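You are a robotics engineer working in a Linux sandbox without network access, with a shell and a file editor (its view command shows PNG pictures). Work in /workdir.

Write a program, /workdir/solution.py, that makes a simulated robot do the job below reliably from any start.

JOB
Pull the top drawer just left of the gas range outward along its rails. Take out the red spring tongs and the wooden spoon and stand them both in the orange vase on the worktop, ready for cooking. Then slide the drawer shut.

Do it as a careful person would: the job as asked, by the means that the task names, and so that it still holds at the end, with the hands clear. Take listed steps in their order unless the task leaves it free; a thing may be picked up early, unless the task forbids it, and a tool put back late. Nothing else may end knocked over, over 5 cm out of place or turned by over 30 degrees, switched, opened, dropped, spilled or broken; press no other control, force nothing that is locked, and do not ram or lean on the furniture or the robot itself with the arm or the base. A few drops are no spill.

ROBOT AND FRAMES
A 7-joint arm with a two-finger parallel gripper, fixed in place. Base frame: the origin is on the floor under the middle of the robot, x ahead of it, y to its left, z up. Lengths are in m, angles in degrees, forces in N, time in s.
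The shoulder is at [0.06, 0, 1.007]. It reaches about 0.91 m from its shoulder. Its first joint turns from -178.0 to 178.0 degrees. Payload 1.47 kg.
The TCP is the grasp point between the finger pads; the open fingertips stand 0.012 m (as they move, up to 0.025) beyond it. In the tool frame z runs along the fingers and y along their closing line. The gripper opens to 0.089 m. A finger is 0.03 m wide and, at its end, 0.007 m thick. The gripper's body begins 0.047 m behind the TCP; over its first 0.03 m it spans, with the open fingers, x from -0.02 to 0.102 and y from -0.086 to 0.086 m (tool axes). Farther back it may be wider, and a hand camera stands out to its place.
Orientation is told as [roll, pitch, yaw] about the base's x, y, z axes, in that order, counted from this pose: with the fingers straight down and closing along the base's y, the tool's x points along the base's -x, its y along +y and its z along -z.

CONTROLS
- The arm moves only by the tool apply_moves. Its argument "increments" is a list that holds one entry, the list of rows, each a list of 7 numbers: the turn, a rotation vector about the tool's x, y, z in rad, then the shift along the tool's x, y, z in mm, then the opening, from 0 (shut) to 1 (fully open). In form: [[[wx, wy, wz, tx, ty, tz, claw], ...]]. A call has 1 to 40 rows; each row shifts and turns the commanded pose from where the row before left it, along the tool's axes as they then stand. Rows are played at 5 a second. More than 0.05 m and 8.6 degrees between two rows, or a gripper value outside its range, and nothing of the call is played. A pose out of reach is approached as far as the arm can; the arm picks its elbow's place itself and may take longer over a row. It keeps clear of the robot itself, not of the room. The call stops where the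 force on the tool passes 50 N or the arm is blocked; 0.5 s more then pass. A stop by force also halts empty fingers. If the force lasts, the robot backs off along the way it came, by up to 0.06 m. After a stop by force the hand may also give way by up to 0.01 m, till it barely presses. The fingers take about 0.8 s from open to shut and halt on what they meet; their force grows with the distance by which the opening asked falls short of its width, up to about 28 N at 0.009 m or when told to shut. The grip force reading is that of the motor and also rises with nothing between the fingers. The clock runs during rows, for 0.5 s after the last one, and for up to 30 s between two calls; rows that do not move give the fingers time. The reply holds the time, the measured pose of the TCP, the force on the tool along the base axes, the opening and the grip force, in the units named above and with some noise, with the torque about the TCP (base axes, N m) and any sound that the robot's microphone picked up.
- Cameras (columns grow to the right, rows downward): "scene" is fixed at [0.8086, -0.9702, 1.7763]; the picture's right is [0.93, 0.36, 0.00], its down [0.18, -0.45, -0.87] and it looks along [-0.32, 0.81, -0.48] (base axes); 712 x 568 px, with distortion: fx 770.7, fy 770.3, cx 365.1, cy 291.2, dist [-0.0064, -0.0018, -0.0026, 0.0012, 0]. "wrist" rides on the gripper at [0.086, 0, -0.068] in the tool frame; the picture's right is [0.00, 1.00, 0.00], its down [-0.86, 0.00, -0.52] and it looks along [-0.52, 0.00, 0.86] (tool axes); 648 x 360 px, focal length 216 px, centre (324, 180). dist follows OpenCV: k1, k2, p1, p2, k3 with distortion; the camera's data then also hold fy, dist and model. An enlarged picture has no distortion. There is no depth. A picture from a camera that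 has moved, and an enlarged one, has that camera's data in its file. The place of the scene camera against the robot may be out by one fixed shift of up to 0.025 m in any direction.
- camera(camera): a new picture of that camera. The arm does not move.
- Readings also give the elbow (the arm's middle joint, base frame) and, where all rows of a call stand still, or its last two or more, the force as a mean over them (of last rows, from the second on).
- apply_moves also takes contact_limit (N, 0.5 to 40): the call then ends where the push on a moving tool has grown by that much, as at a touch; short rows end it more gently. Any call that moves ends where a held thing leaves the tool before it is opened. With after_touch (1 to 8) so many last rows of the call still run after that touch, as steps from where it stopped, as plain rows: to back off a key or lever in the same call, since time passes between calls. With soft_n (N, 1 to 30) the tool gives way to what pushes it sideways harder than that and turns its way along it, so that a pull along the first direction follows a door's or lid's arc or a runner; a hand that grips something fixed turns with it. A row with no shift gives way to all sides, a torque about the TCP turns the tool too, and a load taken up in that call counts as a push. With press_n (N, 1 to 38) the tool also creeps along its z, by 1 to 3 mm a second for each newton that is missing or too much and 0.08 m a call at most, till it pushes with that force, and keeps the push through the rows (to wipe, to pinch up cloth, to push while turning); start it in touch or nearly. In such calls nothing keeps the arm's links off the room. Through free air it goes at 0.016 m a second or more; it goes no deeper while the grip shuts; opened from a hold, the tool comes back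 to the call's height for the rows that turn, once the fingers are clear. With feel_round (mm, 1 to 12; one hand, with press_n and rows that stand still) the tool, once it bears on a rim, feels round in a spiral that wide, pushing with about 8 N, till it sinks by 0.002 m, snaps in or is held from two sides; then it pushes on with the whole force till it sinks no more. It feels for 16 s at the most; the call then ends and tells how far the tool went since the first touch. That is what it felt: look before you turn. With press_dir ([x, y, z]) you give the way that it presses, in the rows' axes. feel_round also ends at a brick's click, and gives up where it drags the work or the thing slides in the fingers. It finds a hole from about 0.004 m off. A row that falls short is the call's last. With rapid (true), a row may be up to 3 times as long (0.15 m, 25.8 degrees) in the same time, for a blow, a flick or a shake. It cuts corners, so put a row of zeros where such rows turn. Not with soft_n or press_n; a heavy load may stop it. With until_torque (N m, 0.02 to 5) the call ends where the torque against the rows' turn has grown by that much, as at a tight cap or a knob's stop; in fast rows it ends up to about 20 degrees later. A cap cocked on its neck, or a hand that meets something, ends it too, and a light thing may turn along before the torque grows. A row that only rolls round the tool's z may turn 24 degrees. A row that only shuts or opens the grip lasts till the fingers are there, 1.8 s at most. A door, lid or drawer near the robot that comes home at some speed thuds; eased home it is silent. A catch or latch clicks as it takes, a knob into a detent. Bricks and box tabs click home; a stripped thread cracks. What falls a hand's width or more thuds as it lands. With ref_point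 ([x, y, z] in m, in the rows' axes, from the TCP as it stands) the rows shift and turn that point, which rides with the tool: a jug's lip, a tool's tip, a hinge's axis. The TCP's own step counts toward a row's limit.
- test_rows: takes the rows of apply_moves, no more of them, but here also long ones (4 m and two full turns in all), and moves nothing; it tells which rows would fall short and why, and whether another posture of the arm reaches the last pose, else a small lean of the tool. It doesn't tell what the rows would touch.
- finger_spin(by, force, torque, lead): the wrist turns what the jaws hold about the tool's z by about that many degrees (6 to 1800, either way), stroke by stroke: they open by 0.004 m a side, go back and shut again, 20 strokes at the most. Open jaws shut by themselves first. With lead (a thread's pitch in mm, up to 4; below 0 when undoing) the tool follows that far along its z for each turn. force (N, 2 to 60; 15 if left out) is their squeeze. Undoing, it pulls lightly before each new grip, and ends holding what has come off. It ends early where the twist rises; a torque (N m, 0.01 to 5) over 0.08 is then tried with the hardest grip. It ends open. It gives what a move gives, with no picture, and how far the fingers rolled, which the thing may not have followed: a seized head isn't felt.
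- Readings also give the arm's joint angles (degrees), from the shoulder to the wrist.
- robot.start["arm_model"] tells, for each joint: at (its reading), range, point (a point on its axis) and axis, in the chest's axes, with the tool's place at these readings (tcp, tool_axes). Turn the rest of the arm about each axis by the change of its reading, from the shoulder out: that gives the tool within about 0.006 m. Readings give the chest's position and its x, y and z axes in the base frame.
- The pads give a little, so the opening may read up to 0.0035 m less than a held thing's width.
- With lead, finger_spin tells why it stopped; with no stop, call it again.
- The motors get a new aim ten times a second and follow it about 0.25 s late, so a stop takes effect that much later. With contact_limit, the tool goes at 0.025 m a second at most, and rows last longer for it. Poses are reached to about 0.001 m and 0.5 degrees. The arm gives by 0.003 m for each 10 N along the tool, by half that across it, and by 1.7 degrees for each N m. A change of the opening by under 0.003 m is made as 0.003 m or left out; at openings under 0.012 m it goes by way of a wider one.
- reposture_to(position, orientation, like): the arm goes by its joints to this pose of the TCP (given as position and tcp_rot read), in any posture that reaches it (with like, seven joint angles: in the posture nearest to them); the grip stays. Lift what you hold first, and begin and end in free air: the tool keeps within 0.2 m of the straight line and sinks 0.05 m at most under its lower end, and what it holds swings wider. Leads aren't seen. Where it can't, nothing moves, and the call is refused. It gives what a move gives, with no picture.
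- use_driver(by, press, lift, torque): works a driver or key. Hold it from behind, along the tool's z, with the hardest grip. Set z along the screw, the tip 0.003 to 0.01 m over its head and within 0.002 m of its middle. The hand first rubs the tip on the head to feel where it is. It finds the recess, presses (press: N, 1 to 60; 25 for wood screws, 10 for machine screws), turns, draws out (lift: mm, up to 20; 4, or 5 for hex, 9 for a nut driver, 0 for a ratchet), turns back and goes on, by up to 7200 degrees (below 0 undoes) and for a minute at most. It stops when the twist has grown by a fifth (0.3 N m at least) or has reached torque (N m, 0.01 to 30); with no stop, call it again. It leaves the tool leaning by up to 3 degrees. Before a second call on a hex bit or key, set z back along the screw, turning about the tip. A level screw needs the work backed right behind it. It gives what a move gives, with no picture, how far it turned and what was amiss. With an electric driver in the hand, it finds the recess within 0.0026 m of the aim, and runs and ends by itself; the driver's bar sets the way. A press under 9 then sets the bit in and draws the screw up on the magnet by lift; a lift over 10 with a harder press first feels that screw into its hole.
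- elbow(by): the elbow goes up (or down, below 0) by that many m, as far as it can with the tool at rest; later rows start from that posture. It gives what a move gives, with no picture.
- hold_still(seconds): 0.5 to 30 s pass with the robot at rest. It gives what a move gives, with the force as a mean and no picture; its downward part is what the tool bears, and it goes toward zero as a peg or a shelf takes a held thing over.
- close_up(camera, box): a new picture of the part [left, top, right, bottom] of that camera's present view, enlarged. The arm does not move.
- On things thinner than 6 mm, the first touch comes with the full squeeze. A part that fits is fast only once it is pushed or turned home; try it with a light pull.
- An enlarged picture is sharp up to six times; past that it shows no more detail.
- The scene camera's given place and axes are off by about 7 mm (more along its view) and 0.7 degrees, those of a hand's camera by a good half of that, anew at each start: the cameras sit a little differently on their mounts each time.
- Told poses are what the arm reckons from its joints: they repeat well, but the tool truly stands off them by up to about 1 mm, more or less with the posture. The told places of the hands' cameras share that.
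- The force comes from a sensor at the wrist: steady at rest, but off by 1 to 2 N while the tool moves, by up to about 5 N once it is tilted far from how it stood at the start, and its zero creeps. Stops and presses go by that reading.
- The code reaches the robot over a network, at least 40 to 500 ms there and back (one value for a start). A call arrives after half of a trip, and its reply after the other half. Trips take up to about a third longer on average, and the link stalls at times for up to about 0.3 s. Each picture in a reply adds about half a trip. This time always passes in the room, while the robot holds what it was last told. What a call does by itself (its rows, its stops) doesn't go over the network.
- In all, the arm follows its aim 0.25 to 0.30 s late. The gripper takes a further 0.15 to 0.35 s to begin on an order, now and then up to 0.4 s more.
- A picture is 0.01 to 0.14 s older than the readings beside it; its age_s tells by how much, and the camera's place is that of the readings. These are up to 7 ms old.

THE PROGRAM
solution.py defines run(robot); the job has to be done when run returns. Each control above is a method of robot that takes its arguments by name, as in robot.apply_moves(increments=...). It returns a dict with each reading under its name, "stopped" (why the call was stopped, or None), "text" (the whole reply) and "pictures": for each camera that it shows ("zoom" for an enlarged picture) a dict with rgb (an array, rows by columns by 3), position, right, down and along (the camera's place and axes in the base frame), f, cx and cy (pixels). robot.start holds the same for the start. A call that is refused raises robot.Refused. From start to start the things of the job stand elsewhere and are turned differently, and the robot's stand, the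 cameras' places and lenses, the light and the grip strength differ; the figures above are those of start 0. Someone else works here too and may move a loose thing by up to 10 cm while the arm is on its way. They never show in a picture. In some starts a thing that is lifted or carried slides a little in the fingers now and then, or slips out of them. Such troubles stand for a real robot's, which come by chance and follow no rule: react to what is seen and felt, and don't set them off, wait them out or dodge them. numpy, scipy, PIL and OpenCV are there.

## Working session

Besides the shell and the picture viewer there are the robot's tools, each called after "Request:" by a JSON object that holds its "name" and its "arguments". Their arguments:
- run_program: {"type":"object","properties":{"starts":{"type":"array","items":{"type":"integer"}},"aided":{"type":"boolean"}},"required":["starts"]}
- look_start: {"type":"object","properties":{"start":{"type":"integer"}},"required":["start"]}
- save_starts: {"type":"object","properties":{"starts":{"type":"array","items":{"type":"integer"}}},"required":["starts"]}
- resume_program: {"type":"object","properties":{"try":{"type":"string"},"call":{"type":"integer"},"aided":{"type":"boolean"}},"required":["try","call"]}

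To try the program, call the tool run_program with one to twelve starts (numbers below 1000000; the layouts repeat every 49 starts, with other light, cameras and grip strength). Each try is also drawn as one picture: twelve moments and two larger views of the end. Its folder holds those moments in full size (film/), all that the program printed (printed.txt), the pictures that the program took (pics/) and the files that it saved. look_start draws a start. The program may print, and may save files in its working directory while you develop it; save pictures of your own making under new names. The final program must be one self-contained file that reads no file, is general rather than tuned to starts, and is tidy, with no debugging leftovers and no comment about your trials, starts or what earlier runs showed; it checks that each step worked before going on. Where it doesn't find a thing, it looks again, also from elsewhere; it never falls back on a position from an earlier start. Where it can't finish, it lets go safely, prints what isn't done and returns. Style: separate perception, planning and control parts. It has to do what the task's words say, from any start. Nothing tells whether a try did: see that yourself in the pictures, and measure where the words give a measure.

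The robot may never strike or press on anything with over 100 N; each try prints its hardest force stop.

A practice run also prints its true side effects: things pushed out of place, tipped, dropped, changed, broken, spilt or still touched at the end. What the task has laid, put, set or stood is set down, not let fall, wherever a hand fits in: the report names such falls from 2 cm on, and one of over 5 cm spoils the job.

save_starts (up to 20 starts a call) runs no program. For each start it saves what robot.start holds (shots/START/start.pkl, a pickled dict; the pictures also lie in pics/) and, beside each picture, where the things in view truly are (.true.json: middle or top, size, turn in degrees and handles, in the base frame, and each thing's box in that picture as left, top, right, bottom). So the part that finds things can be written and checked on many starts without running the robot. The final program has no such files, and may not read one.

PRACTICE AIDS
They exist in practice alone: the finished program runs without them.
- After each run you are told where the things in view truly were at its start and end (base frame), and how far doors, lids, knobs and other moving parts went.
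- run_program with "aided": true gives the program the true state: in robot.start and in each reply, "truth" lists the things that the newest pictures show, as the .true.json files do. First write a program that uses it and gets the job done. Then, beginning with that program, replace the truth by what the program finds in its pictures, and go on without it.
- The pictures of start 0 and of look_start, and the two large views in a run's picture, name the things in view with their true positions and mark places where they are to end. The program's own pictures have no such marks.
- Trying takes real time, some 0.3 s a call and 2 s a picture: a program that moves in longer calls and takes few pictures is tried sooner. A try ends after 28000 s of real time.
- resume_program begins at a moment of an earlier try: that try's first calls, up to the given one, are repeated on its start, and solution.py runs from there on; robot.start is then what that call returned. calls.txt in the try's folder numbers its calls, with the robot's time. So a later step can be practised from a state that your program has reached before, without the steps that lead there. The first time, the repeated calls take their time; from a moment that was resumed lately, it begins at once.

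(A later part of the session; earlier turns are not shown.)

```bash
cd /workdir && cat src/40_motion.py src/42_views.py src/60_control.py
```

```text
# ======================================================================
# Planning: clear postures and ways
# ======================================================================

ARM_CLEARANCE = 0.012
JOINT_MARGIN = np.radians(7)


class Visit(NamedTuple):
    """The tool's way from free air to a place and away again, with the arm's postures along both."""
    postures: np.ndarray
    way_in: list
    way_out: list
    cost: float

    @property
    def first(self):
        return self.postures[0]

    @property
    def last(self):
        return self.postures[-1]


class Motion:
    """Finds postures and ways that keep the arm, the hand and its load clear of everything."""

    def __init__(self, arm, kitchen, scene_camera):
        self.arm, self.kitchen, self.scene_camera = arm, kitchen, scene_camera
        self.random = np.random.default_rng(0)

    def hand_gaps(self, p, R, shape, pull=None, ignore=()):
        """Clearance of a shape that rides with the tool, for each of the tool's poses."""
        points = shape[:, :3] @ R.transpose(0, 2, 1) + p[:, None]
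        return (self.kitchen.gaps(points, pull, ignore) - shape[:, 3]).min(1)

    def path_gap(self, path, shape, pull=None, ignore=()):
        return self.hand_gaps(*stacked(path), shape, pull, ignore).min()

    def arm_gaps(self, q, shape, pull=None):
        """Clearance of the links from the room, and of the links and the hand from the robot itself."""
        arm = self.arm
        centres, p, R = arm.shape_at(q)
        link, radii = arm.link_of, arm.radii
        hand = shape[:, :3] @ R.transpose(0, 2, 1) + p[:, None]
        moving = link >= 2
        room = (self.kitchen.gaps(centres[:, moving], pull) - radii[moving]).min(1)
        points = np.concatenate([centres[:, moving], hand], 1)
        sizes = np.concatenate([radii[moving], shape[:, 3]])
        stand = np.minimum(box_gaps(points, STAND_BOXES), sphere_gaps(points, MAST[:, :3], MAST[:, 3]))
        gaps = [room, (stand - sizes).min(1)]
        for outer, inner in ((link >= 3, link == 0), (link >= 5, link <= 2)):
            gaps.append((sphere_gaps(centres[:, outer], centres[:, inner], radii[inner]) - radii[outer]).min(1))
        gaps.append((sphere_gaps(hand, centres[:, link <= 4], radii[link <= 4]) - shape[:, 3]).min(1))
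        gaps.append((sphere_gaps(hand, centres[:, link == 5], radii[link == 5]) - shape[:, 3]).min(1) + 0.02)
        return np.min(gaps, 0)

    def postures(self, p, R, count):
        """Several postures for each of the poses, with the index of the pose that each one reaches."""
        index = np.repeat(np.arange(len(p)), count)
        wrist = p - 0.25 * R[:, :, 2] - self.arm.shoulder
        seeds = self.random.uniform(-1, 1, (len(index), 7)) * [1.5, 0.8, 1.5, 0.5, 2.6, 1.2, 2.4]
        seeds += [0, 0, 0, 1.9, 0, 0.7, 0]
        seeds[:, 0] += np.arctan2(wrist[:, 1], wrist[:, 0])[index]
        seeds = np.clip(seeds, *self.arm.limits.T)
        q, arrived = self.arm.solve(p[index], R[index], seeds, 25, JOINT_MARGIN * 1.5)
        return q[arrived], index[arrived]

    def follow(self, q, p, R, shape, pull=None, margin=JOINT_MARGIN):
        """Postures along tool paths, and each step's clearance (negative where the arm cannot follow)."""
        postures, kept = self.arm.track(p, R, q)
        kept = np.logical_and.accumulate(kept & (self.arm.margin(postures) > margin), 1)
        gaps = np.full(kept.shape, -1.0)
        if kept.any():
            pulls = None if pull is None else np.broadcast_to(pull, kept.shape)[kept]
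            gaps[kept] = self.arm_gaps(postures[kept], shape, pulls)
        return postures, gaps

    def can_follow(self, q, path, shape):
        """Whether the arm, from the posture that it truly has, can take the tool along the path."""
        p, R = stacked([subdivide([self.arm.pose_at(q), *path])])
        return self.follow(q[None], p, R, shape, margin=JOINT_MARGIN / 4)[1].min() > ARM_CLEARANCE / 3

    def hidden_share(self, q, shape, points):
        """For each posture, how many of the points the robot hides from the scene camera."""
        centres, p, R = self.arm.shape_at(q)
        centres = np.concatenate([centres, shape[:, :3] @ R.transpose(0, 2, 1) + p[:, None]], 1) - self.scene_camera
        radii, rays = np.concatenate([self.arm.radii, shape[:, 3]]), points - self.scene_camera
        along = centres @ unit(rays).T
        blocked = (centres ** 2).sum(-1, keepdims=True) - along ** 2 < radii[:, None] ** 2
        return (blocked & (along < np.linalg.norm(rays, axis=1))).any(1).mean(-1)

    def options(self, paths, shape, pull=None, count=16):
        """Ways for the arm to follow tool paths of equal length: path index, postures and clearances."""
        p, R = stacked(paths)
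        q, index = self.postures(p[:, 0], R[:, 0], count)
        if len(q) == 0:
            return index, np.zeros((0, p.shape[1], 7)), np.zeros((0, p.shape[1]))
        pulls = None if pull is None else np.broadcast_to(pull, p.shape[:2])[index]
        return (index, *self.follow(q, p[index], R[index], shape, pulls))

    def strain(self, postures, gaps):
        """A cost for tight clearances, joints near their limits and fast swings along a path."""
        swing = np.abs(np.diff(postures, axis=1, prepend=postures[:, :1])).max((1, 2))
        return (40 * np.maximum(0.045 - gaps.min(1), 0)
                + 3 * np.maximum(0.45 - self.arm.margin(postures).min(1), 0)
                + 4 * np.maximum(swing - 0.2, 0)
                + 0.5 * np.maximum(np.abs(postures[..., 1]).max(1) - 1.0, 0))

    def visits(self, ways_in, ways_out, shape_in, shape_out, costs, count):
        """The cheapest ways for the arm to come in along a path and leave along its partner."""
        index, postures, gaps = self.options(ways_in, shape_in, count=count)
        good = gaps.min(1, initial=1) > ARM_CLEARANCE
        if not good.any():
            return []
        index, postures, gaps = index[good], postures[good], gaps[good]
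        p, R = stacked(ways_out)
        leaving, leaving_gaps = self.follow(postures[:, -1], p[index], R[index], shape_out)
        postures = np.concatenate([postures, leaving], 1)
        total = np.asarray(costs)[index] + self.strain(postures, np.concatenate([gaps, leaving_gaps], 1))
        return [Visit(postures[k], ways_in[index[k]], ways_out[index[k]], total[k])
                for k in np.argsort(total) if leaving_gaps[k].min() > ARM_CLEARANCE]

    def free(self, q, shape, clearance):
        """Whether each posture is clear enough to pass through."""
        p, R = self.arm.tool_at(q)
        return (self.hand_gaps(p, R, shape) > clearance) & (self.arm_gaps(q, shape) > ARM_CLEARANCE)

    def route(self, start, goal, shape, clearance=0.02):
        """Corner postures of a clear way through the joints, or None."""
        ends = np.array([start, goal])
        end_gaps = self.hand_gaps(*self.arm.tool_at(ends), shape)
        end_arm_gaps = self.arm_gaps(ends, shape)

        def clear(first, second):
            q = np.linspace(first, second, int(np.abs(second - first).max() / 0.04) + 2)
            slack = 0.04 * np.abs(q[:, None] - ends).max(2) - 0.002
            hand_needs = np.minimum(clearance, (end_gaps + slack).min(1))
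            arm_needs = np.minimum(ARM_CLEARANCE + 0.008, (end_arm_gaps + slack).min(1))
            for part in (slice(2, None, 5), slice(None)):
                if len(q[part]) and not (
                        (self.hand_gaps(*self.arm.tool_at(q[part]), shape) > hand_needs[part]).all()
                        and (self.arm_gaps(q[part], shape) > arm_needs[part]).all()):
                    return False
            return True

        if clear(start, goal):
            return [start, goal]
        corners = self._grow_trees(start, goal, shape, clearance, clear)
        if corners is None:
            return None
        for _ in range(25):
            i, j = sorted(self.random.choice(len(corners) - 1, 2, replace=len(corners) < 3))
            first = corners[i] + self.random.random() * (corners[i + 1] - corners[i])
            second = corners[j] + self.random.random() * (corners[j + 1] - corners[j])
            if i < j and clear(first, second):
                corners = corners[:i + 1] + [first, second] + corners[j + 1:]
        way = [0]
        while way[-1] < len(corners) - 1:
            way.append(next(j for j in range(len(corners) - 1, way[-1], -1)
                            if j == way[-1] + 1 or clear(corners[way[-1]], corners[j])))
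        return [corners[i] for i in way]

    def _grow_trees(self, start, goal, shape, clearance, clear):
        """Joins two postures by growing a tree of clear moves from each."""
        low, high = (self.arm.limits + [JOINT_MARGIN, -JOINT_MARGIN]).T
        shares = self.random.random((900, 1))
        spread = np.linspace(0.25, 1.2, 900)[:, None]
        samples = np.clip(start + shares * (goal - start) + spread * self.random.normal(size=(900, 7)), low, high)
        samples = samples[self.free(samples, shape, clearance) & (self.arm.tool_at(samples)[0][:, 2] > 0.8)]
        trees = [[[start]], [[goal]]]
        for number, sample in enumerate(samples[:250]):
            side = number % 2
            branch = min(trees[side], key=lambda way: np.linalg.norm(way[-1] - sample))
            reach = sample - branch[-1]
            node = branch[-1] + reach * min(1, 0.8 / np.abs(reach).max())
            if not clear(branch[-1], node):
                continue
            trees[side].append(branch + [node])
            other = min(trees[1 - side], key=lambda way: np.linalg.norm(way[-1] - node))
            if clear(node, other[-1]):
                way = branch + [node] + other[::-1]
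                return way[::-1] if side else way
        return None


def plan_view(motion, now, eyes, points, width):
    """A way to a posture in which the hand camera shows the points from one of the places, or None."""
    shape, aim_axes = hand_shape(width), tool_axes([-0.36, 0, 1], [1, 0, 0])
    poses, costs = [], []
    for rank, eye in enumerate(eyes):
        sight = tool_axes(points.mean(0) - eye, [1, 0.01, 0.02])
        for roll in np.radians(np.arange(0, 360, 30)):
            axes = sight @ turn(roll * UP) @ aim_axes.T
            pose = Pose(eye - axes @ CAMERA_PLACE, axes)
            if motion.path_gap([pose], shape) > 0.03:
                poses.append([pose])
                costs.append(8 * (1 - shown_share(pose, points, width)) + 0.1 * rank)
    if not poses:
        return None
    index, postures, gaps = motion.options(poses, shape, count=8)
    if len(index) == 0:
        return None
    costs = (np.array(costs)[index] + motion.strain(postures, gaps)
             + 0.25 * np.linalg.norm(postures[:, 0] - now, axis=1))
    for k in [k for k in np.argsort(costs) if gaps[k, 0] > ARM_CLEARANCE + 0.008][:4]:
        way = motion.route(now, postures[k, 0], shape)
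        if way:
            return way
    return None


# A lookout is a list of places for the hand camera and a list of points for it to show, in the kitchen's axes.

def corner_lookouts(kitchen):
    """Over the worktop's corner by the range, with the vase in sight."""
    points = [(0, -0.2, WORKTOP_Z), (0, 0.25, WORKTOP_Z), (0.35, -0.2, WORKTOP_Z), (0, 0, WORKTOP_Z),
              kitchen.frame.to_local(kitchen.vase + 0.08 * UP)]
    return [([(u + back, v + aside, z + rise) for back in (0, -0.04) for rise in (0, 0.05) for aside in (0, -0.07, 0.07)], points)
            for u, v, z in ((0.09, 0, 1.27), (0.09, -0.05, 1.24), (0.07, 0.06, 1.22), (0.1, 0, 1.3))]


def drawer_lookouts(kitchen):
    """Over the open drawer, then from its front under the worktop, then from its sides."""
    front = FRONT_U[0] - kitchen.pull
    whole = list(product((front + 0.035, 0.03), (-0.16, 0, 0.16), [TRAY_FLOOR_Z])) + [(front, 0, FRONT_TOP_Z)]
    deep = list(product((-0.05, 0.2), (-0.16, 0, 0.16), [TRAY_FLOOR_Z]))
    return [([(front / 2 - 0.02, v, z) for z in (1.04, 1.09) for v in (0, -0.04, 0.04)], whole),
            ([(max(front, -0.18), v, z) for z in (0.95, 0.98, 1.02) for v in (0, -0.05, 0.05)], deep),
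            *(([(front / 2, side * v, z) for z in (1.04, 1.09) for v in (0.1, 0.06)], whole) for side in (-1, 1))]


def worktop_lookouts(kitchen, expected):
    """Over the place where a utensil is expected, if any, then over each part of the worktop."""
    middles = [kitchen.frame.to_local(expected.ends.mean(0))[:2]] if expected else []
    return [([(u - back, v, z) for back in (0, 0.08, 0.16) for z in (1.22, 1.28)],
             list(product((u - 0.15, u, u + 0.15), (v - 0.15, v, v + 0.15), [WORKTOP_Z])))
            for u, v in middles + [(0.15, -0.05), (0.15, 0.2), (0.35, 0.05)]]


def vase_lookouts(kitchen, shoulder):
    """Beside the vase, toward the robot and to either side of that."""
    vase, toward = kitchen.frame.to_local(kitchen.vase), unit((shoulder - kitchen.vase) * [1, 1, 0]) @ kitchen.frame.R
    points = [vase + (0, 0, height) for height in (0.05, 0.17, 0.24, 0.3)]
    return [([vase + turn(np.radians(bearing + aside) * UP) @ toward * distance + 0.3 * UP
              for distance in (0.26, 0.32) for aside in (0, -15, 15)], points) for bearing in (0, -40, 40)]


# ======================================================================
# Control: the hand and the cameras
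# ======================================================================

class Hand:
    """Moves the robot and keeps its latest readings."""

    def __init__(self, robot):
        self.robot, self.arm = robot, Arm(robot.start)
        self._note(robot.start)
        self.claw = float(np.clip(self.width / FULL_OPENING, 0, 1))

    def _note(self, reply):
        turned = Rotation.from_euler("xyz", reply["tcp_rot"], degrees=True).as_matrix()
        self.pose = Pose(np.array(reply["position"], float), turned @ FINGERS_DOWN)
        self.q = np.radians(reply["joint angles"])
        self.width = round(float(reply["grip_width"]), 4)
        self.stopped = reply["stopped"]
        return not self.stopped

    def _play(self, rows, **options):
        return all(self._note(self.robot.apply_moves(increments=[rows[first:first + 40]], **options))
                   for first in range(0, len(rows), 40))

    @property
    def holding(self):
        return self.claw == 0 and self.width > 0.002

    def glide(self, poses, step=0.03, **options):
        """Straight moves of the tool through the poses; False if they were stopped or fell short."""
        path = subdivide([self.pose, *poses], step, 7.0)
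        rows = [[*map(float, first.R.T @ turn_between(first.R, second.R)),
                 *map(float, 1000 * first.to_local(second.p)), self.claw]
                for first, second in zip(path, path[1:])]
        if self._play(rows, **options) and np.linalg.norm(self.pose.p - path[-1].p) > 0.012:
            self.stopped = "the arm fell short"
        return not self.stopped

    def shift(self, shift, **options):
        return self.glide([self.pose.shifted(shift)], **options)

    def set_width(self, width):
        self.claw = float(np.clip(width / FULL_OPENING, 0, 1))
        return self._play([[0.0] * 6 + [self.claw]])

    def rest(self, seconds):
        self._note(self.robot.hold_still(seconds=seconds))

    def swing(self, corners):
        """Moves by the joints through the corner postures, in hops that stay near a straight line."""
        return all(self._hop(first, second) for first, second in zip(corners, corners[1:]))

    def _hop(self, first, second, depth=0):
        places = self.arm.tool_at(np.linspace(first, second, 11))[0]
        bulge = np.linalg.norm(places - np.linspace(places[0], places[-1], 11), axis=1).max()
        sink = min(places[0, 2], places[-1, 2]) - places[:, 2].min()
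        if bulge < 0.08 and sink < 0.025 and np.abs(second - first).max() < 1.6:
            goal = self.arm.pose_at(second)
            with warnings.catch_warnings():
                warnings.simplefilter("ignore")
                angles = Rotation.from_matrix(goal.R @ FINGERS_DOWN).as_euler("xyz", degrees=True)
            try:
                return self._note(self.robot.reposture_to(
                    position=goal.p.tolist(), orientation=angles.tolist(), like=np.degrees(second).tolist()))
            except self.robot.Refused as refusal:
                self.stopped = str(refusal)
                if depth >= 3:
                    return False
        middle = (first + second) / 2
        return self._hop(first, middle, depth + 1) and self._hop(middle, second, depth + 1)


class Cameras:
    """Takes pictures, with each camera put where it truly is and the robot's own body marked in them."""

    def __init__(self, robot, hand):
        self.robot, self.hand = robot, hand
        self.wrist_error, self.scene_offset = np.zeros(4), np.zeros(3)
        self.finger_views = []
        self.told_scene = View(robot.start["pictures"]["scene"])

    def _picture(self, camera):
        return self.robot.camera(camera=camera)["pictures"][camera]

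    def _links(self):
        arm = self.hand.arm
        return np.column_stack([arm.shape_at(self.hand.q[None])[0][0], arm.radii])

    def calibrate_wrist(self):
        """Measures how the hand camera sits on its mount; False while the fingers have not shown clearly."""
        self.finger_views.append(View(self._picture("wrist"), self.hand.pose, self.hand.width))
        self.wrist_error, clarity = hand_camera_error(self.finger_views)
        return clarity >= 30

    def wrist(self):
        view = View(self._picture("wrist"), self.hand.pose, self.hand.width)
        view.correct(self.wrist_error)
        view.cover_hand()
        view.cover_spheres(np.vstack([self._links()[self.hand.arm.link_of < 5], MAST]))
        return view

    def scene(self, vase=None):
        """The scene camera's view; with the vase's place, a close-up of that and the space above it."""
        if vase is None:
            view = View(self._picture("scene"))
        else:
            middle, depth = self.told_scene.project(vase + 0.18 * UP - self.scene_offset)
            reach = 0.3 * self.told_scene.focal / depth
            box = np.clip([middle - reach, middle + reach], 0, self.told_scene.size)
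            view = View(self.robot.close_up(camera="scene", box=[int(edge) for edge in box.ravel()])["pictures"]["zoom"])
        view.camera = view.camera.shifted(self.scene_offset)
        view.cover_spheres(np.vstack([self._links(), self.hand.pose.place(hand_shape(self.hand.width)), MAST]))
        return view
```

```bash
cd /workdir && cat dev/p9.py dev/states.py dev/hovers.py dev/hovlib.py dev/cases.py dev/plan_all.py dev/lib.py; cat /tmp/t16.py; cat /tmp/t14.py; ls runs | tail -14
```

```text
# ---- dev tracing only (truth is read for the log, never used by the program)
def true_thing(T,kind):
    t=T.get(kind.name)
    if not t: return None
    a=np.radians(t['yaw']); c=np.array(t['centre'])
    if kind is TONGS:
        h=np.array(t['handles'][0]); s=np.sign((h-c)@heading(a+np.pi/2))
        c=c+s*.0125*heading(a+np.pi/2)-.009*heading(a)
    return Thing.lying(kind,c,a,WORKTOP_Z if c[2]>.9 else TRAY_FLOOR_Z)
def gdesc(g):
    c=g.tool.p+g.tool.R[:,2]*g.tool.p[2]/-g.tool.R[2,2]; z=g.held.R[:,0]
    return 'L%.0f t%.0f c%d r%.0f'%(c[0]*1e3,np.degrees(np.arcsin(-z[2])),np.sign(z[0]),np.degrees(np.arccos(np.clip(g.tool.R[:,1]@g.held.R[1],-1,1))))
def mm(x): return np.round(np.array(x)*1000).astype(int).tolist()
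_print=print
def print(*a,**k): log('PRINT',*a); _print(*a,end=' | ')
def _wrap(cls,name,after=None,before=None):
    f=getattr(cls,name)
    def g(s,*a,**k):
        log('>',name,*([before(s,*a)] if before else []))
        try: r=f(s,*a,**k)
        except (Mishap,Trouble) as e: log('<',name,'RAISES',e); raise
        if after:
            try: log('<',name,after(s,r,*a))
            except Exception as e: log('<',name,'logerr',repr(e))
        return r
    setattr(cls,name,g)
def _T(s): return s.hand.robot.truth
def _a_survey(s,r):
    k=s.kitchen; d=_T(s)['pan cabinet right drawer']; u=-unit(d['axis'])
    return 'kitchen err',mm(k.frame.to_local(d['handles'][0])[:2]),round(np.degrees(np.cross(u,k.u)[2]),2),'vase',mm((k.vase-_T(s)['vase']['centre'])[:2]),'cam',mm(s.cameras.wrist_error),'scene',mm(s.cameras.scene_offset)
def _a_look(s,r,support,wanted):
    k=s.kitchen; out=[support,'pull %.3f true %.3f'%(k.pull,_T(s)['pan cabinet right drawer']['now'])]
    for n,th in k.lying.items():
        t=true_thing(_T(s),th.kind); e=t.pose.to_local(th.ends)-[[0,0,0],[th.kind.length,0,0]]
        out.append('%s %s tilt%s at %s'%(n[:3],mm([e[0,0],e[0,1],e[1,1]]),_T(s)[n]['tilt'],np.round(k.frame.to_local(t.ends)[:,:2].ravel(),2).tolist()))
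    return 'FOUND' if r else 'NONE',out
def _b_carry(s,thing,move):
    d=('stand' if not move.laid else 'lay' if move.carry else 'drag')+' '+gdesc(move.grip); _print(thing.kind.name[0].upper()+':'+d.split(' c')[0],end=' '); return thing.kind.name,d,'cost %.1f %.1f'%(move.pick.cost,move.put.cost)
def _a_held(s,r,kind,grip,scene):
    tool=s.hand.pose; p=tool.carry(r.held); t=_T(s)[kind.name]
    return 'UNSURE' if r is grip else '','foot moved',mm(r.held.p-grip.held.p),'foot-vase',mm(p.p-s.kitchen.vase),'true handle in model',mm(p.to_local(t['handles'][0])),'true foot z',t['foot_top_z'][0]
def _a_check(s,r):
    k=s.kitchen; return [(n[:3],'foot',mm(th.pose.p-k.vase),'handle',mm(th.pose.to_local(_T(s)[n]['handles'][0])),_T(s)[n]['foot_top_z']) for n,th in k.standing.items()]
_wrap(Job,'survey',_a_survey); _wrap(Job,'look_over',_a_look); _wrap(Job,'carry_out',None,_b_carry); _wrap(Job,'held_now',_a_held); _wrap(Job,'check_vase',_a_check)
_wrap(Job,'aim',lambda s,r,*a:mm(r)); _wrap(Job,'track_vase',lambda s,r,*a:(r and round(r,3),mm((s.kitchen.vase-_T(s)['vase']['centre'])[:2])))
_wrap(Job,'slide_once',lambda s,r,p:'goal %.3f pull %.3f'%(p.goal,s.kitchen.pull)); _wrap(Job,'try_to_stand',lambda s,r,*a:(r[1],r[1] or _print('(retry)',end=' '))[0])
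for _n in ('lift','lay','drag','set_aside','withdraw','press_home'): _wrap(Job,_n)
_STATES=[]
def _state(what,k,q,**more):
    pl=lambda D:{n:(t.pose.p,t.pose.R) for n,t in D.items()}
    _STATES.append(dict(what=what,place=k.place,vase=k.vase,pull=k.pull,lying=pl(k.lying),standing=pl(k.standing),snags=k.snags,q=q,line=len(_LOG),**more))
_nm=UtensilPlanner.next_move
def _nm2(s,now,thing):
    _state('move',s.motion.kitchen,now,kind=thing.kind.name); r=_nm(s,now,thing); _STATES[-1]['ok']=bool(r); return r
UtensilPlanner.next_move=_nm2
_sh=stand_held
def stand_held(m,now,kind,grip):
    _state('held',m.kitchen,now,kind=kind.name,grip=(tuple(grip.tool),tuple(grip.held),*grip[2:])); r=_sh(m,now,kind,grip); _STATES[-1]['ok']=bool(r); return r
_run=run
def run(robot):
    robot=Spy(robot)
    try: _run(robot)
    except Exception:
        import traceback; log(traceback.format_exc()); _print(traceback.format_exc()[-700:])
    finally: robot.save(); _pickle.dump(_STATES,open('states.pkl','wb'))
exec(open('/workdir/dev/cases.py').read())
KINDS={k.name:k for k in (TONGS,SPOON,TURNER)}
def states(run): return pickle.load(open(f'/workdir/runs/{run}/states.pkl','rb'))
def restore(run,S):
    s=int(run.split('start')[1]); st=start_of(s%49); k=Kitchen(S['place'],S['vase']); k.pull=S['pull']; k.snags=S['snags']
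    k.lying={n:Thing(KINDS[n],Pose(*p)) for n,p in S['lying'].items()}; k.standing={n:Thing(KINDS[n],Pose(*p)) for n,p in S['standing'].items()}
    m=Motion(Arm(st),k,np.array(st['pictures']['scene']['position'])); g=S.get('grip')
    return k,m,S['q'],KINDS[S['kind']],g and Grip(Pose(*g[0]),Pose(*g[1]),*g[2:])
"""collects the held_now pictures of traced runs -> /tmp/hov.pkl"""
import sys,pickle,re,os,numpy as np
out=[]
for run in sorted(r for r in os.listdir('/workdir/runs') if r[:3] in sys.argv[1:]):
    L=pickle.load(open(f'/workdir/runs/{run}/log.pkl','rb')); lines=open(f'/workdir/runs/{run}/calls.log').read().split('\n')
    sv=[l for l in lines if l.startswith('< survey')][0]; cam=np.array(eval(re.search(r"'cam', (\[.*?\])",sv).group(1)))/1e3; sc=np.array(eval(re.search(r"'scene', (\[.*?\])",sv).group(1)))/1e3
    n=0; seen=set()
    for l in lines:
        m=re.match(r'  #(\d+)',l)
        if m: n=int(m.group(1))
        if l.startswith('> carry_out'): plan=l
        if l.startswith('< held_now') and L[n+1][0]=='close_up' and n not in seen:
            seen.add(n); T={}
            for c,k,rep in L[:n+3]:
                for t in rep.get('truth',[]) or []: T[t['name']]=t
            out.append(dict(run=run,n=n,plan=plan,read={k:v for k,v in L[n][2].items() if k not in('pictures','truth')},zoom=L[n+1][2]['pictures']['zoom'],wrist=L[n+2][2]['pictures']['wrist'],truth=T,cam=cam,scene=sc,line=l))
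pickle.dump(out,open('/tmp/hov.pkl','wb')); print(len(out))
exec(open('/workdir/dev/states.py').read())
exec('def overlay'+open('/workdir/dev/data.py').read().split('def overlay')[1].split('def scene_setup')[0])
H=pickle.load(open('/tmp/hov.pkl','rb'))
G={k.name:utensil_grips(k,(0.19,0.2) if k is SPOON else (0.195,0.215,0.25)) for k in (SPOON,TONGS)}
def short(g): d=gdesc(g).split(); return ' '.join([d[0]]+d[2:])
def setup(h):
    kind=TONGS if 'tongs' in h['plan'] else SPOON; tool=tool_of(h['read']); w=h['read']['grip_width']; s=int(h['run'].split('start')[1]); arm=Arm(start_of(s%49))
    W=View(h['wrist'],tool,w); W.correct(h['cam']); W.cover_hand(); Z=View(h['zoom']); Z.camera=Z.camera.shifted(h['scene'])
    Z.cover_spheres(np.vstack([np.column_stack([arm.shape_at(np.radians(h['read']['joint angles'])[None])[0][0],arm.radii]),tool.place(hand_shape(w)),MAST]))
    vase=np.array([*h['truth']['vase']['centre'][:2],WORKTOP_Z])
    for v in (W,Z): v.cover_vase(vase)
    gs=[g for g in G[kind.name] if short(g).replace('t-0','t0')+' ' in h['plan'].replace('t-0','t0')]; t=h['truth'][kind.name]
    g=min(gs,key=lambda g:np.linalg.norm(tool.carry(g.held).to_base([.117 if kind is TONGS else .09,0,0])-t['handles'][0])) if gs else None
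    return kind,tool,W,Z,g,vase,t
def spoon_truth(tool,g,t):
    x=unit(np.array(t['centre'])-t['handles'][0]); x=unit(x-tool.R[:,1]*(x@tool.R[:,1])); z=np.cross(x,(tool.R@g.held.R)[:,1])
    return Pose((np.array(t['centre'])+t['handles'][0])/2-.1195*x,np.column_stack([x,np.cross(z,x),z]))
exec(open('/workdir/dev/lib.py').read())
import time
SUR={int(k):v for k,v in json.load(open('/workdir/dev/survey.json')).items()}
def case(s):
    k=true_kitchen(s); st=start_of(s%49); arm=Arm(st); m=Motion(arm,k,np.array(st['pictures']['scene']['position'])); k.pull=min(.39,widest_pull(k,.006))
    d=SUR.get(s)
    if not d or 'tongs' not in d:
        keys=[x for x in sorted(SUR) if 'tongs' in SUR[x]]; d=SUR[keys[s%len(keys)]]
    T={}
    for kind in (TONGS,SPOON,TURNER):
        u,v,yaw=d[kind.name]; a=k.angle+np.radians(yaw); c=k.at(u-k.pull,v,0)
        if kind is TONGS: c=c-.014*heading(a+np.pi/2)-.0065*heading(a)
        T[kind.name]=Thing.lying(kind,c,a,TRAY_FLOOR_Z); k.lying[kind.name]=T[kind.name]
    return k,m,T,np.radians(st['joint angles']),d
def gdesc(g):
    c=g.tool.p+g.tool.R[:,2]*g.tool.p[2]/-g.tool.R[2,2]
    return 'L%.3f y%+.2f tilt%+.0f cam%+d roll%+.0f'%(c[0],c[1],np.degrees(np.arcsin(-g.tool.R[0,2])),np.sign(g.tool.R[0,0]),np.degrees(np.arctan2(g.tool.R[1,2],-g.tool.R[2,2])))
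def gdesc(g):
    c=g.tool.p+g.tool.R[:,2]*g.tool.p[2]/-g.tool.R[2,2]; z=g.held.R[:,0]
    return 'L%.0f y%.0f t%.0f c%d r%.0f'%(c[0]*1e3,c[1]*1e3,np.degrees(np.arcsin(-z[2])),np.sign(z[0]),np.degrees(np.arccos(np.clip(g.tool.R[:,1]@g.held.R[1],-1,1))))
exec(open('/workdir/dev/cases.py').read())
for s in map(int,sys.argv[1:]):
    k,m,T,q,d=case(s); out=[]; 
    for kind in (TONGS,SPOON):
        t0=time.time(); P=UtensilPlanner(m,kind); th=T[kind.name]; msg=[]
        for _ in range(5):
            mv=P.next_move(q,th)
            if not mv: msg.append('NONE'); break
            msg.append(('stand' if not mv.laid else 'lay' if mv.carry else 'drag')+' '+gdesc(mv.grip)+' %.1f/%.1f'%(mv.pick.cost,mv.put.cost)); q=mv.put.last
            if not mv.laid:
                p=mv.put.way_in[-1].carry(mv.grip.held); k.standing[kind.name]=Thing(kind,p)
                w=k.vase+np.arange(.03,.3,.04)[:,None]*UP; msg.append('hid%.1f'%m.hidden_share(mv.put.postures[HOVER_STEP][None],hand_shape(.01),w)[0]); break
            th=mv.laid; k.lying[kind.name]=th
        out.append('%s %.0fs: '%(kind.name[0],time.time()-t0)+', '.join(msg))
        del k.lying[kind.name]
    print(s,' | '.join(out),flush=True)
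import sys,glob,pickle,os,json
sys.path.insert(0,'/workdir')
_src=''.join(open(f).read() for f in sorted(glob.glob('/workdir/src/*.py')))
exec(compile(_src,'/tmp/all.py','exec'))
open('/tmp/all.py','w').write(_src)
from layouts import layout, start as start_of
def true_kitchen(s):
    H,u,v,V,_=layout(s%49); return Kitchen([H[0],H[1],np.arctan2(u[1],u[0])],np.array([V[0],V[1],WORKTOP_Z]))
def pics(run):
    L=pickle.load(open(f'/workdir/runs/{run}/log.pkl','rb')); T={}; out=[]; last={}
    for n,(c,kw,rep) in enumerate(L):
        for t in rep.get('truth',[]) or []: T[t['name']]=t
        last={**last,**rep}
        for name,p in (rep.get('pictures') or {}).items():
            out.append((n,name,p,last,dict(T)))
    return out
def save(name,im): cv2.imwrite(name,np.ascontiguousarray(im[...,::-1]) if im.ndim==3 else im)
def tagged(run):
    """pictures of a run with the TAG that preceded them: (tag,cam,picture,readings,truth,n)"""
    tags=[l.split()[1] for l in open(f'/workdir/runs/{run}/calls.log') if l.startswith('TAG')]
    P=[p for p in pics(run) if p[0]>0]
    return tags,P
def tool_of(st):
    R=Rotation.from_euler('xyz',st['tcp_rot'],degrees=True).as_matrix()@FINGERS_DOWN; return Pose(np.array(st['position']),R)
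def gam(im,g=.6): return (255*(np.asarray(im)/255)**g).astype(np.uint8)
def grid(ims,cols):
    h=max(i.shape[0] for i in ims); w=max(i.shape[1] for i in ims); ims=[np.pad(i,((0,h-i.shape[0]),(0,w-i.shape[1]),(0,0))) for i in ims]
    ims+=[ims[0]*0]*(-len(ims)%cols); return np.vstack([np.hstack(ims[i:i+cols]) for i in range(0,len(ims),cols)])
exec(open('/workdir/dev/hovlib.py').read())
ims=[]; xs=np.arange(.06,.21,.015); print(xs.round(3))
for h in H:
    if 'spoon' not in h['plan'] or 'stand' not in h['plan']: continue
    kind,tool,W,Z,g,vase,t=setup(h)
    if tool.p[2]<1.25: continue
    P=spoon_truth(tool,g,t); im=LOOKS[SPOON.name].colour(*W.logs); rs=[]
    for x in xs:
        ys=np.arange(-.012,.012,.0001); v,sh=W.sample(im,P.to_base(np.c_[0*ys+x,ys,0*ys]))
        if not sh.all(): rs.append(0); continue
        d=np.gradient(ndimage.gaussian_filter1d(v,2)); rs.append((ys[120+np.argmin(d[120:])]-ys[np.argmax(d[:120])])*1e3)
    print(h['run'][9:],short(g),'prior foot err',(tool.R.T@(tool.carry(g.held).p-P.p)*1e3).round(),'w%.1f'%(W.width*1e3),np.round(rs,1))
    ims.append(overlay(W,SPOON,P,None,2)[:,450:-450])
save('/tmp/v/a.png',cv2.resize(grid(ims[:8],8),None,fx=.62,fy=.62,interpolation=cv2.INTER_AREA))
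exec(open('/workdir/dev/states.py').read())
for s in (59,65,68,70,76,77):
    run='014_start%d'%s; S=[x for x in states(run) if x['what']=='move' and not x['ok']][0]; k,m,q,kind,_=restore(run,S)
    T=k.standing['tongs'].pose; nk=T.p+T.R[:,0]*(VASE_NECK_Z-T.p[2])/T.R[2,0]
    outward=unit((k.vase-m.arm.shoulder)*[1,1,0]); A=np.array([outward,np.cross(UP,outward)])
    print(s,'dist %.2f'%np.linalg.norm((k.vase-m.arm.shoulder)[:2]),'tongs foot',(A@(T.p-k.vase)*1e3).round(),'neck',(A@(nk-k.vase)*1e3).round(),'normal',(A@T.R[:,2]).round(2))
    grip=UtensilPlanner(m,SPOON).standing_grips[0]; tool=grip.held.inverse(); hand=hand_shape(grip.width); opened=hand_shape(.06); out=[]
    for swing in np.radians(np.arange(-100,101,40)):
        f=turn(swing*UP)@outward; room=room_in_vase(k,f); way=[p.carry(tool) for p in standing_way(f,0*f,*room)]
        away=[way[-1].shifted(-b*f) for b in (0,.025,.05)]
        out.append('[%.0f n%s f%s h%.0f o%.0f l%.0f]'%(np.degrees(swing),(A@(room[0]-k.vase)*1e3).round().astype(int),(A@(room[2]-k.vase)*1e3).round().astype(int),m.path_gap(way,hand)*1e3,m.path_gap(away,opened)*1e3,1e3*m.path_gap(way[:4],grip.loaded_shape(SPOON))))
    print('   ',' '.join(out))
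013_start6
013_start7
014_start57
014_start59
014_start60
014_start61
014_start64
014_start65
014_start68
014_start70
014_start71
014_start72
014_start76
014_start77
```

```bash
cd /workdir && export OMP_NUM_THREADS=1 && python3 /tmp/t14.py 2>&1 | cut -c1-330; grep -h "< check_vase" runs/014_start*/calls.log | cut -c1-260 | head -30; grep -h "> carry_out" runs/014_start57/calls.log
```

```text
59 dist 0.77 tongs foot [-21. -11.] neck [ 2. -5.] normal [-0.99 -0.  ]
    [-100 n[14 -4] f[27  4] h-8 o5 l-7] [-60 n[14 -4] f[27  4] h-3 o0 l-1] [-20 n[14 -4] f[27  4] h2 o-1 l15] [20 n[14 -4] f[26 -7] h2 o0 l15] [60 n[14 -4] f[26 -7] h-3 o3 l-1] [100 n[14 -4] f[26 -7] h-8 o5 l-5]
65 dist 0.78 tongs foot [-31.   6.] neck [-3.  0.] normal [ 0.96 -0.21]
    [-100 n[14 -1] f[25  9] h-12 o6 l-5] [-60 n[14 -1] f[25  9] h-4 o-0 l1] [-20 n[13 -6] f[ 24 -11] h3 o0 l13] [20 n[13 -6] f[ 24 -11] h-7 o-0 l7] [60 n[13 -6] f[ 18 -20] h-10 o5 l-4] [100 n[13 -6] f[ 24 -11] h-10 o6 l-6]
68 dist 0.76 tongs foot [-21. -10.] neck [-3.  1.] normal [-0.75 -0.64]
    [-100 n[ 8 11] f[15 22] h-6 o2 l3] [-60 n[ 8 11] f[15 22] h-8 o5 l-4] [-20 n[ 8 11] f[15 22] h-7 o4 l-5] [20 n[ 8 11] f[15 22] h-3 o-0 l11] [60 n[ 8 11] f[15 22] h-2 o0 l13] [100 n[ 8 11] f[15 22] h-7 o3 l-6]
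70 dist 0.68 tongs foot [-18.  -6.] neck [2. 1.] normal [-0.95 -0.28]
    [-100 n[12  6] f[24 12] h-10 o6 l-6] [-60 n[12  6] f[17 21] h-11 o5 l-5] [-20 n[12  6] f[17 21] h-4 o-1 l8] [20 n[12  6] f[24 12] h4 o-0 l14] [60 n[12  6] f[27  2] h-3 o-0 l6] [100 n[12  6] f[27  2] h-11 o5 l-6]
76 dist 0.75 tongs foot [-11.   1.] neck [ 4. 10.] normal [-0.76 -0.64]
    [-100 n[ 7 12] f[13 24] h-12 o-0 l-22] [-60 n[ 7 12] f[13 24] h-10 o5 l-9] [-20 n[ 7 12] f[13 24] h-7 o-1 l-9] [20 n[-14   2] f[-21 -17] h-5 o5 l12] [60 n[-14   2] f[-21 -17] h-4 o-4 l7] [100 n[-14   2] f[-21 -17] h-10 o-5 l4]
77 dist 0.78 tongs foot [-21.  13.] neck [4. 1.] normal [-0.92  0.33]
    [-100 n[14  0] f[25 10] h-13 o6 l-3] [-60 n[14  0] f[25 10] h-4 o-2 l9] [-20 n[14  0] f[25 10] h2 o0 l12] [20 n[13 -6] f[ 19 -19] h-4 o-3 l9] [60 n[13 -6] f[ 19 -19] h-10 o5 l-5] [100 n[14  0] f[ 25 -11] h-3 o6 l-4]
< check_vase [('ton', 'foot', [-10, 18, 5], 'handle', [116, 5, 8], [0.928, 1.2])]
< check_vase [('ton', 'foot', [-17, 6, 3], 'handle', [114, -3, -3], [0.926, 1.195]), ('woo', 'foot', [20, -20, 5], 'handle', [88, -3, 2], [0.914, 1.203])]
< check_vase [('ton', 'foot', [-17, -15, 5], 'handle', [115, 8, -2], [0.928, 1.199])]
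< check_vase [('ton', 'foot', [-2, 13, 3], 'handle', [115, -7, -1], [0.927, 1.199])]
< check_vase [('ton', 'foot', [15, 27, 5], 'handle', [118, -1, -8], [0.928, 1.199]), ('woo', 'foot', [11, 20, 2], 'handle', [91, -9, -3], [0.917, 1.214])]
< check_vase [('ton', 'foot', [-13, 1, 2], 'handle', [118, 0, -2], [0.928, 1.199])]
< check_vase [('ton', 'foot', [-13, -3, 5], 'handle', [116, 2, -8], [0.927, 1.199]), ('woo', 'foot', [24, 12, -2], 'handle', [92, -7, -11], [0.914, 1.201])]
< check_vase [('ton', 'foot', [-3, 28, 5], 'handle', [117, 7, 6], [0.928, 1.199])]
< check_vase [('ton', 'foot', [-19, 23, 3], 'handle', [117, 0, -1], [0.926, 1.197]), ('woo', 'foot', [-28, 5, 2], 'handle', [91, -4, -6], [0.917, 1.213])]
< check_vase [('ton', 'foot', [-18, 25, 7], 'handle', [115, 0, 11], [0.928, 1.198])]
< check_vase [('ton', 'foot', [-22, -6, 5], 'handle', [116, -2, -10], [0.928, 1.199])]
< check_vase [('ton', 'foot', [-9, -16, 7], 'handle', [114, 0, -5], [0.928, 1.199])]
< check_vase [('ton', 'foot', [-26, 20, 8], 'handle', [116, -8, 10], [0.928, 1.199])]
< check_vase [('ton', 'foot', [-8, 7, 3], 'handle', [116, -1, 0], [0.928, 1.199]), ('woo', 'foot', [6, -35, 5], 'handle', [92, 4, 4], [0.911, 1.209])]
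< check_vase [('ton', 'foot', [-9, -27, 5], 'handle', [116, -6, -4], [0.927, 1.197])]
< check_vase [('ton', 'foot', [-13, -27, 3], 'handle', [118, -8, -3], [0.927, 1.197]), ('woo', 'foot', [-27, 22, -1], 'handle', [96, 6, 6], [0.912, 1.206])]
< check_vase [('ton', 'foot', [-5, -10, 3], 'handle', [115, -10, 0], [0.927, 1.198])]
< check_vase [('ton', 'foot', [-24, 4, 5], 'handle', [117, -4, -7], [0.928, 1.199])]
> carry_out ('tongs', 'stand L215 t10 c-1 r0', 'cost 0.4 0.1')
> carry_out ('wooden spoon', 'drag L135 t-10 c-1 r0', 'cost 0.8 0.8')
> carry_out ('wooden spoon', 'lay L175 t-0 c1 r0', 'cost 1.2 -0.0')
> carry_out ('wooden spoon', 'stand L190 t30 c1 r0', 'cost 0.0 0.9')
```

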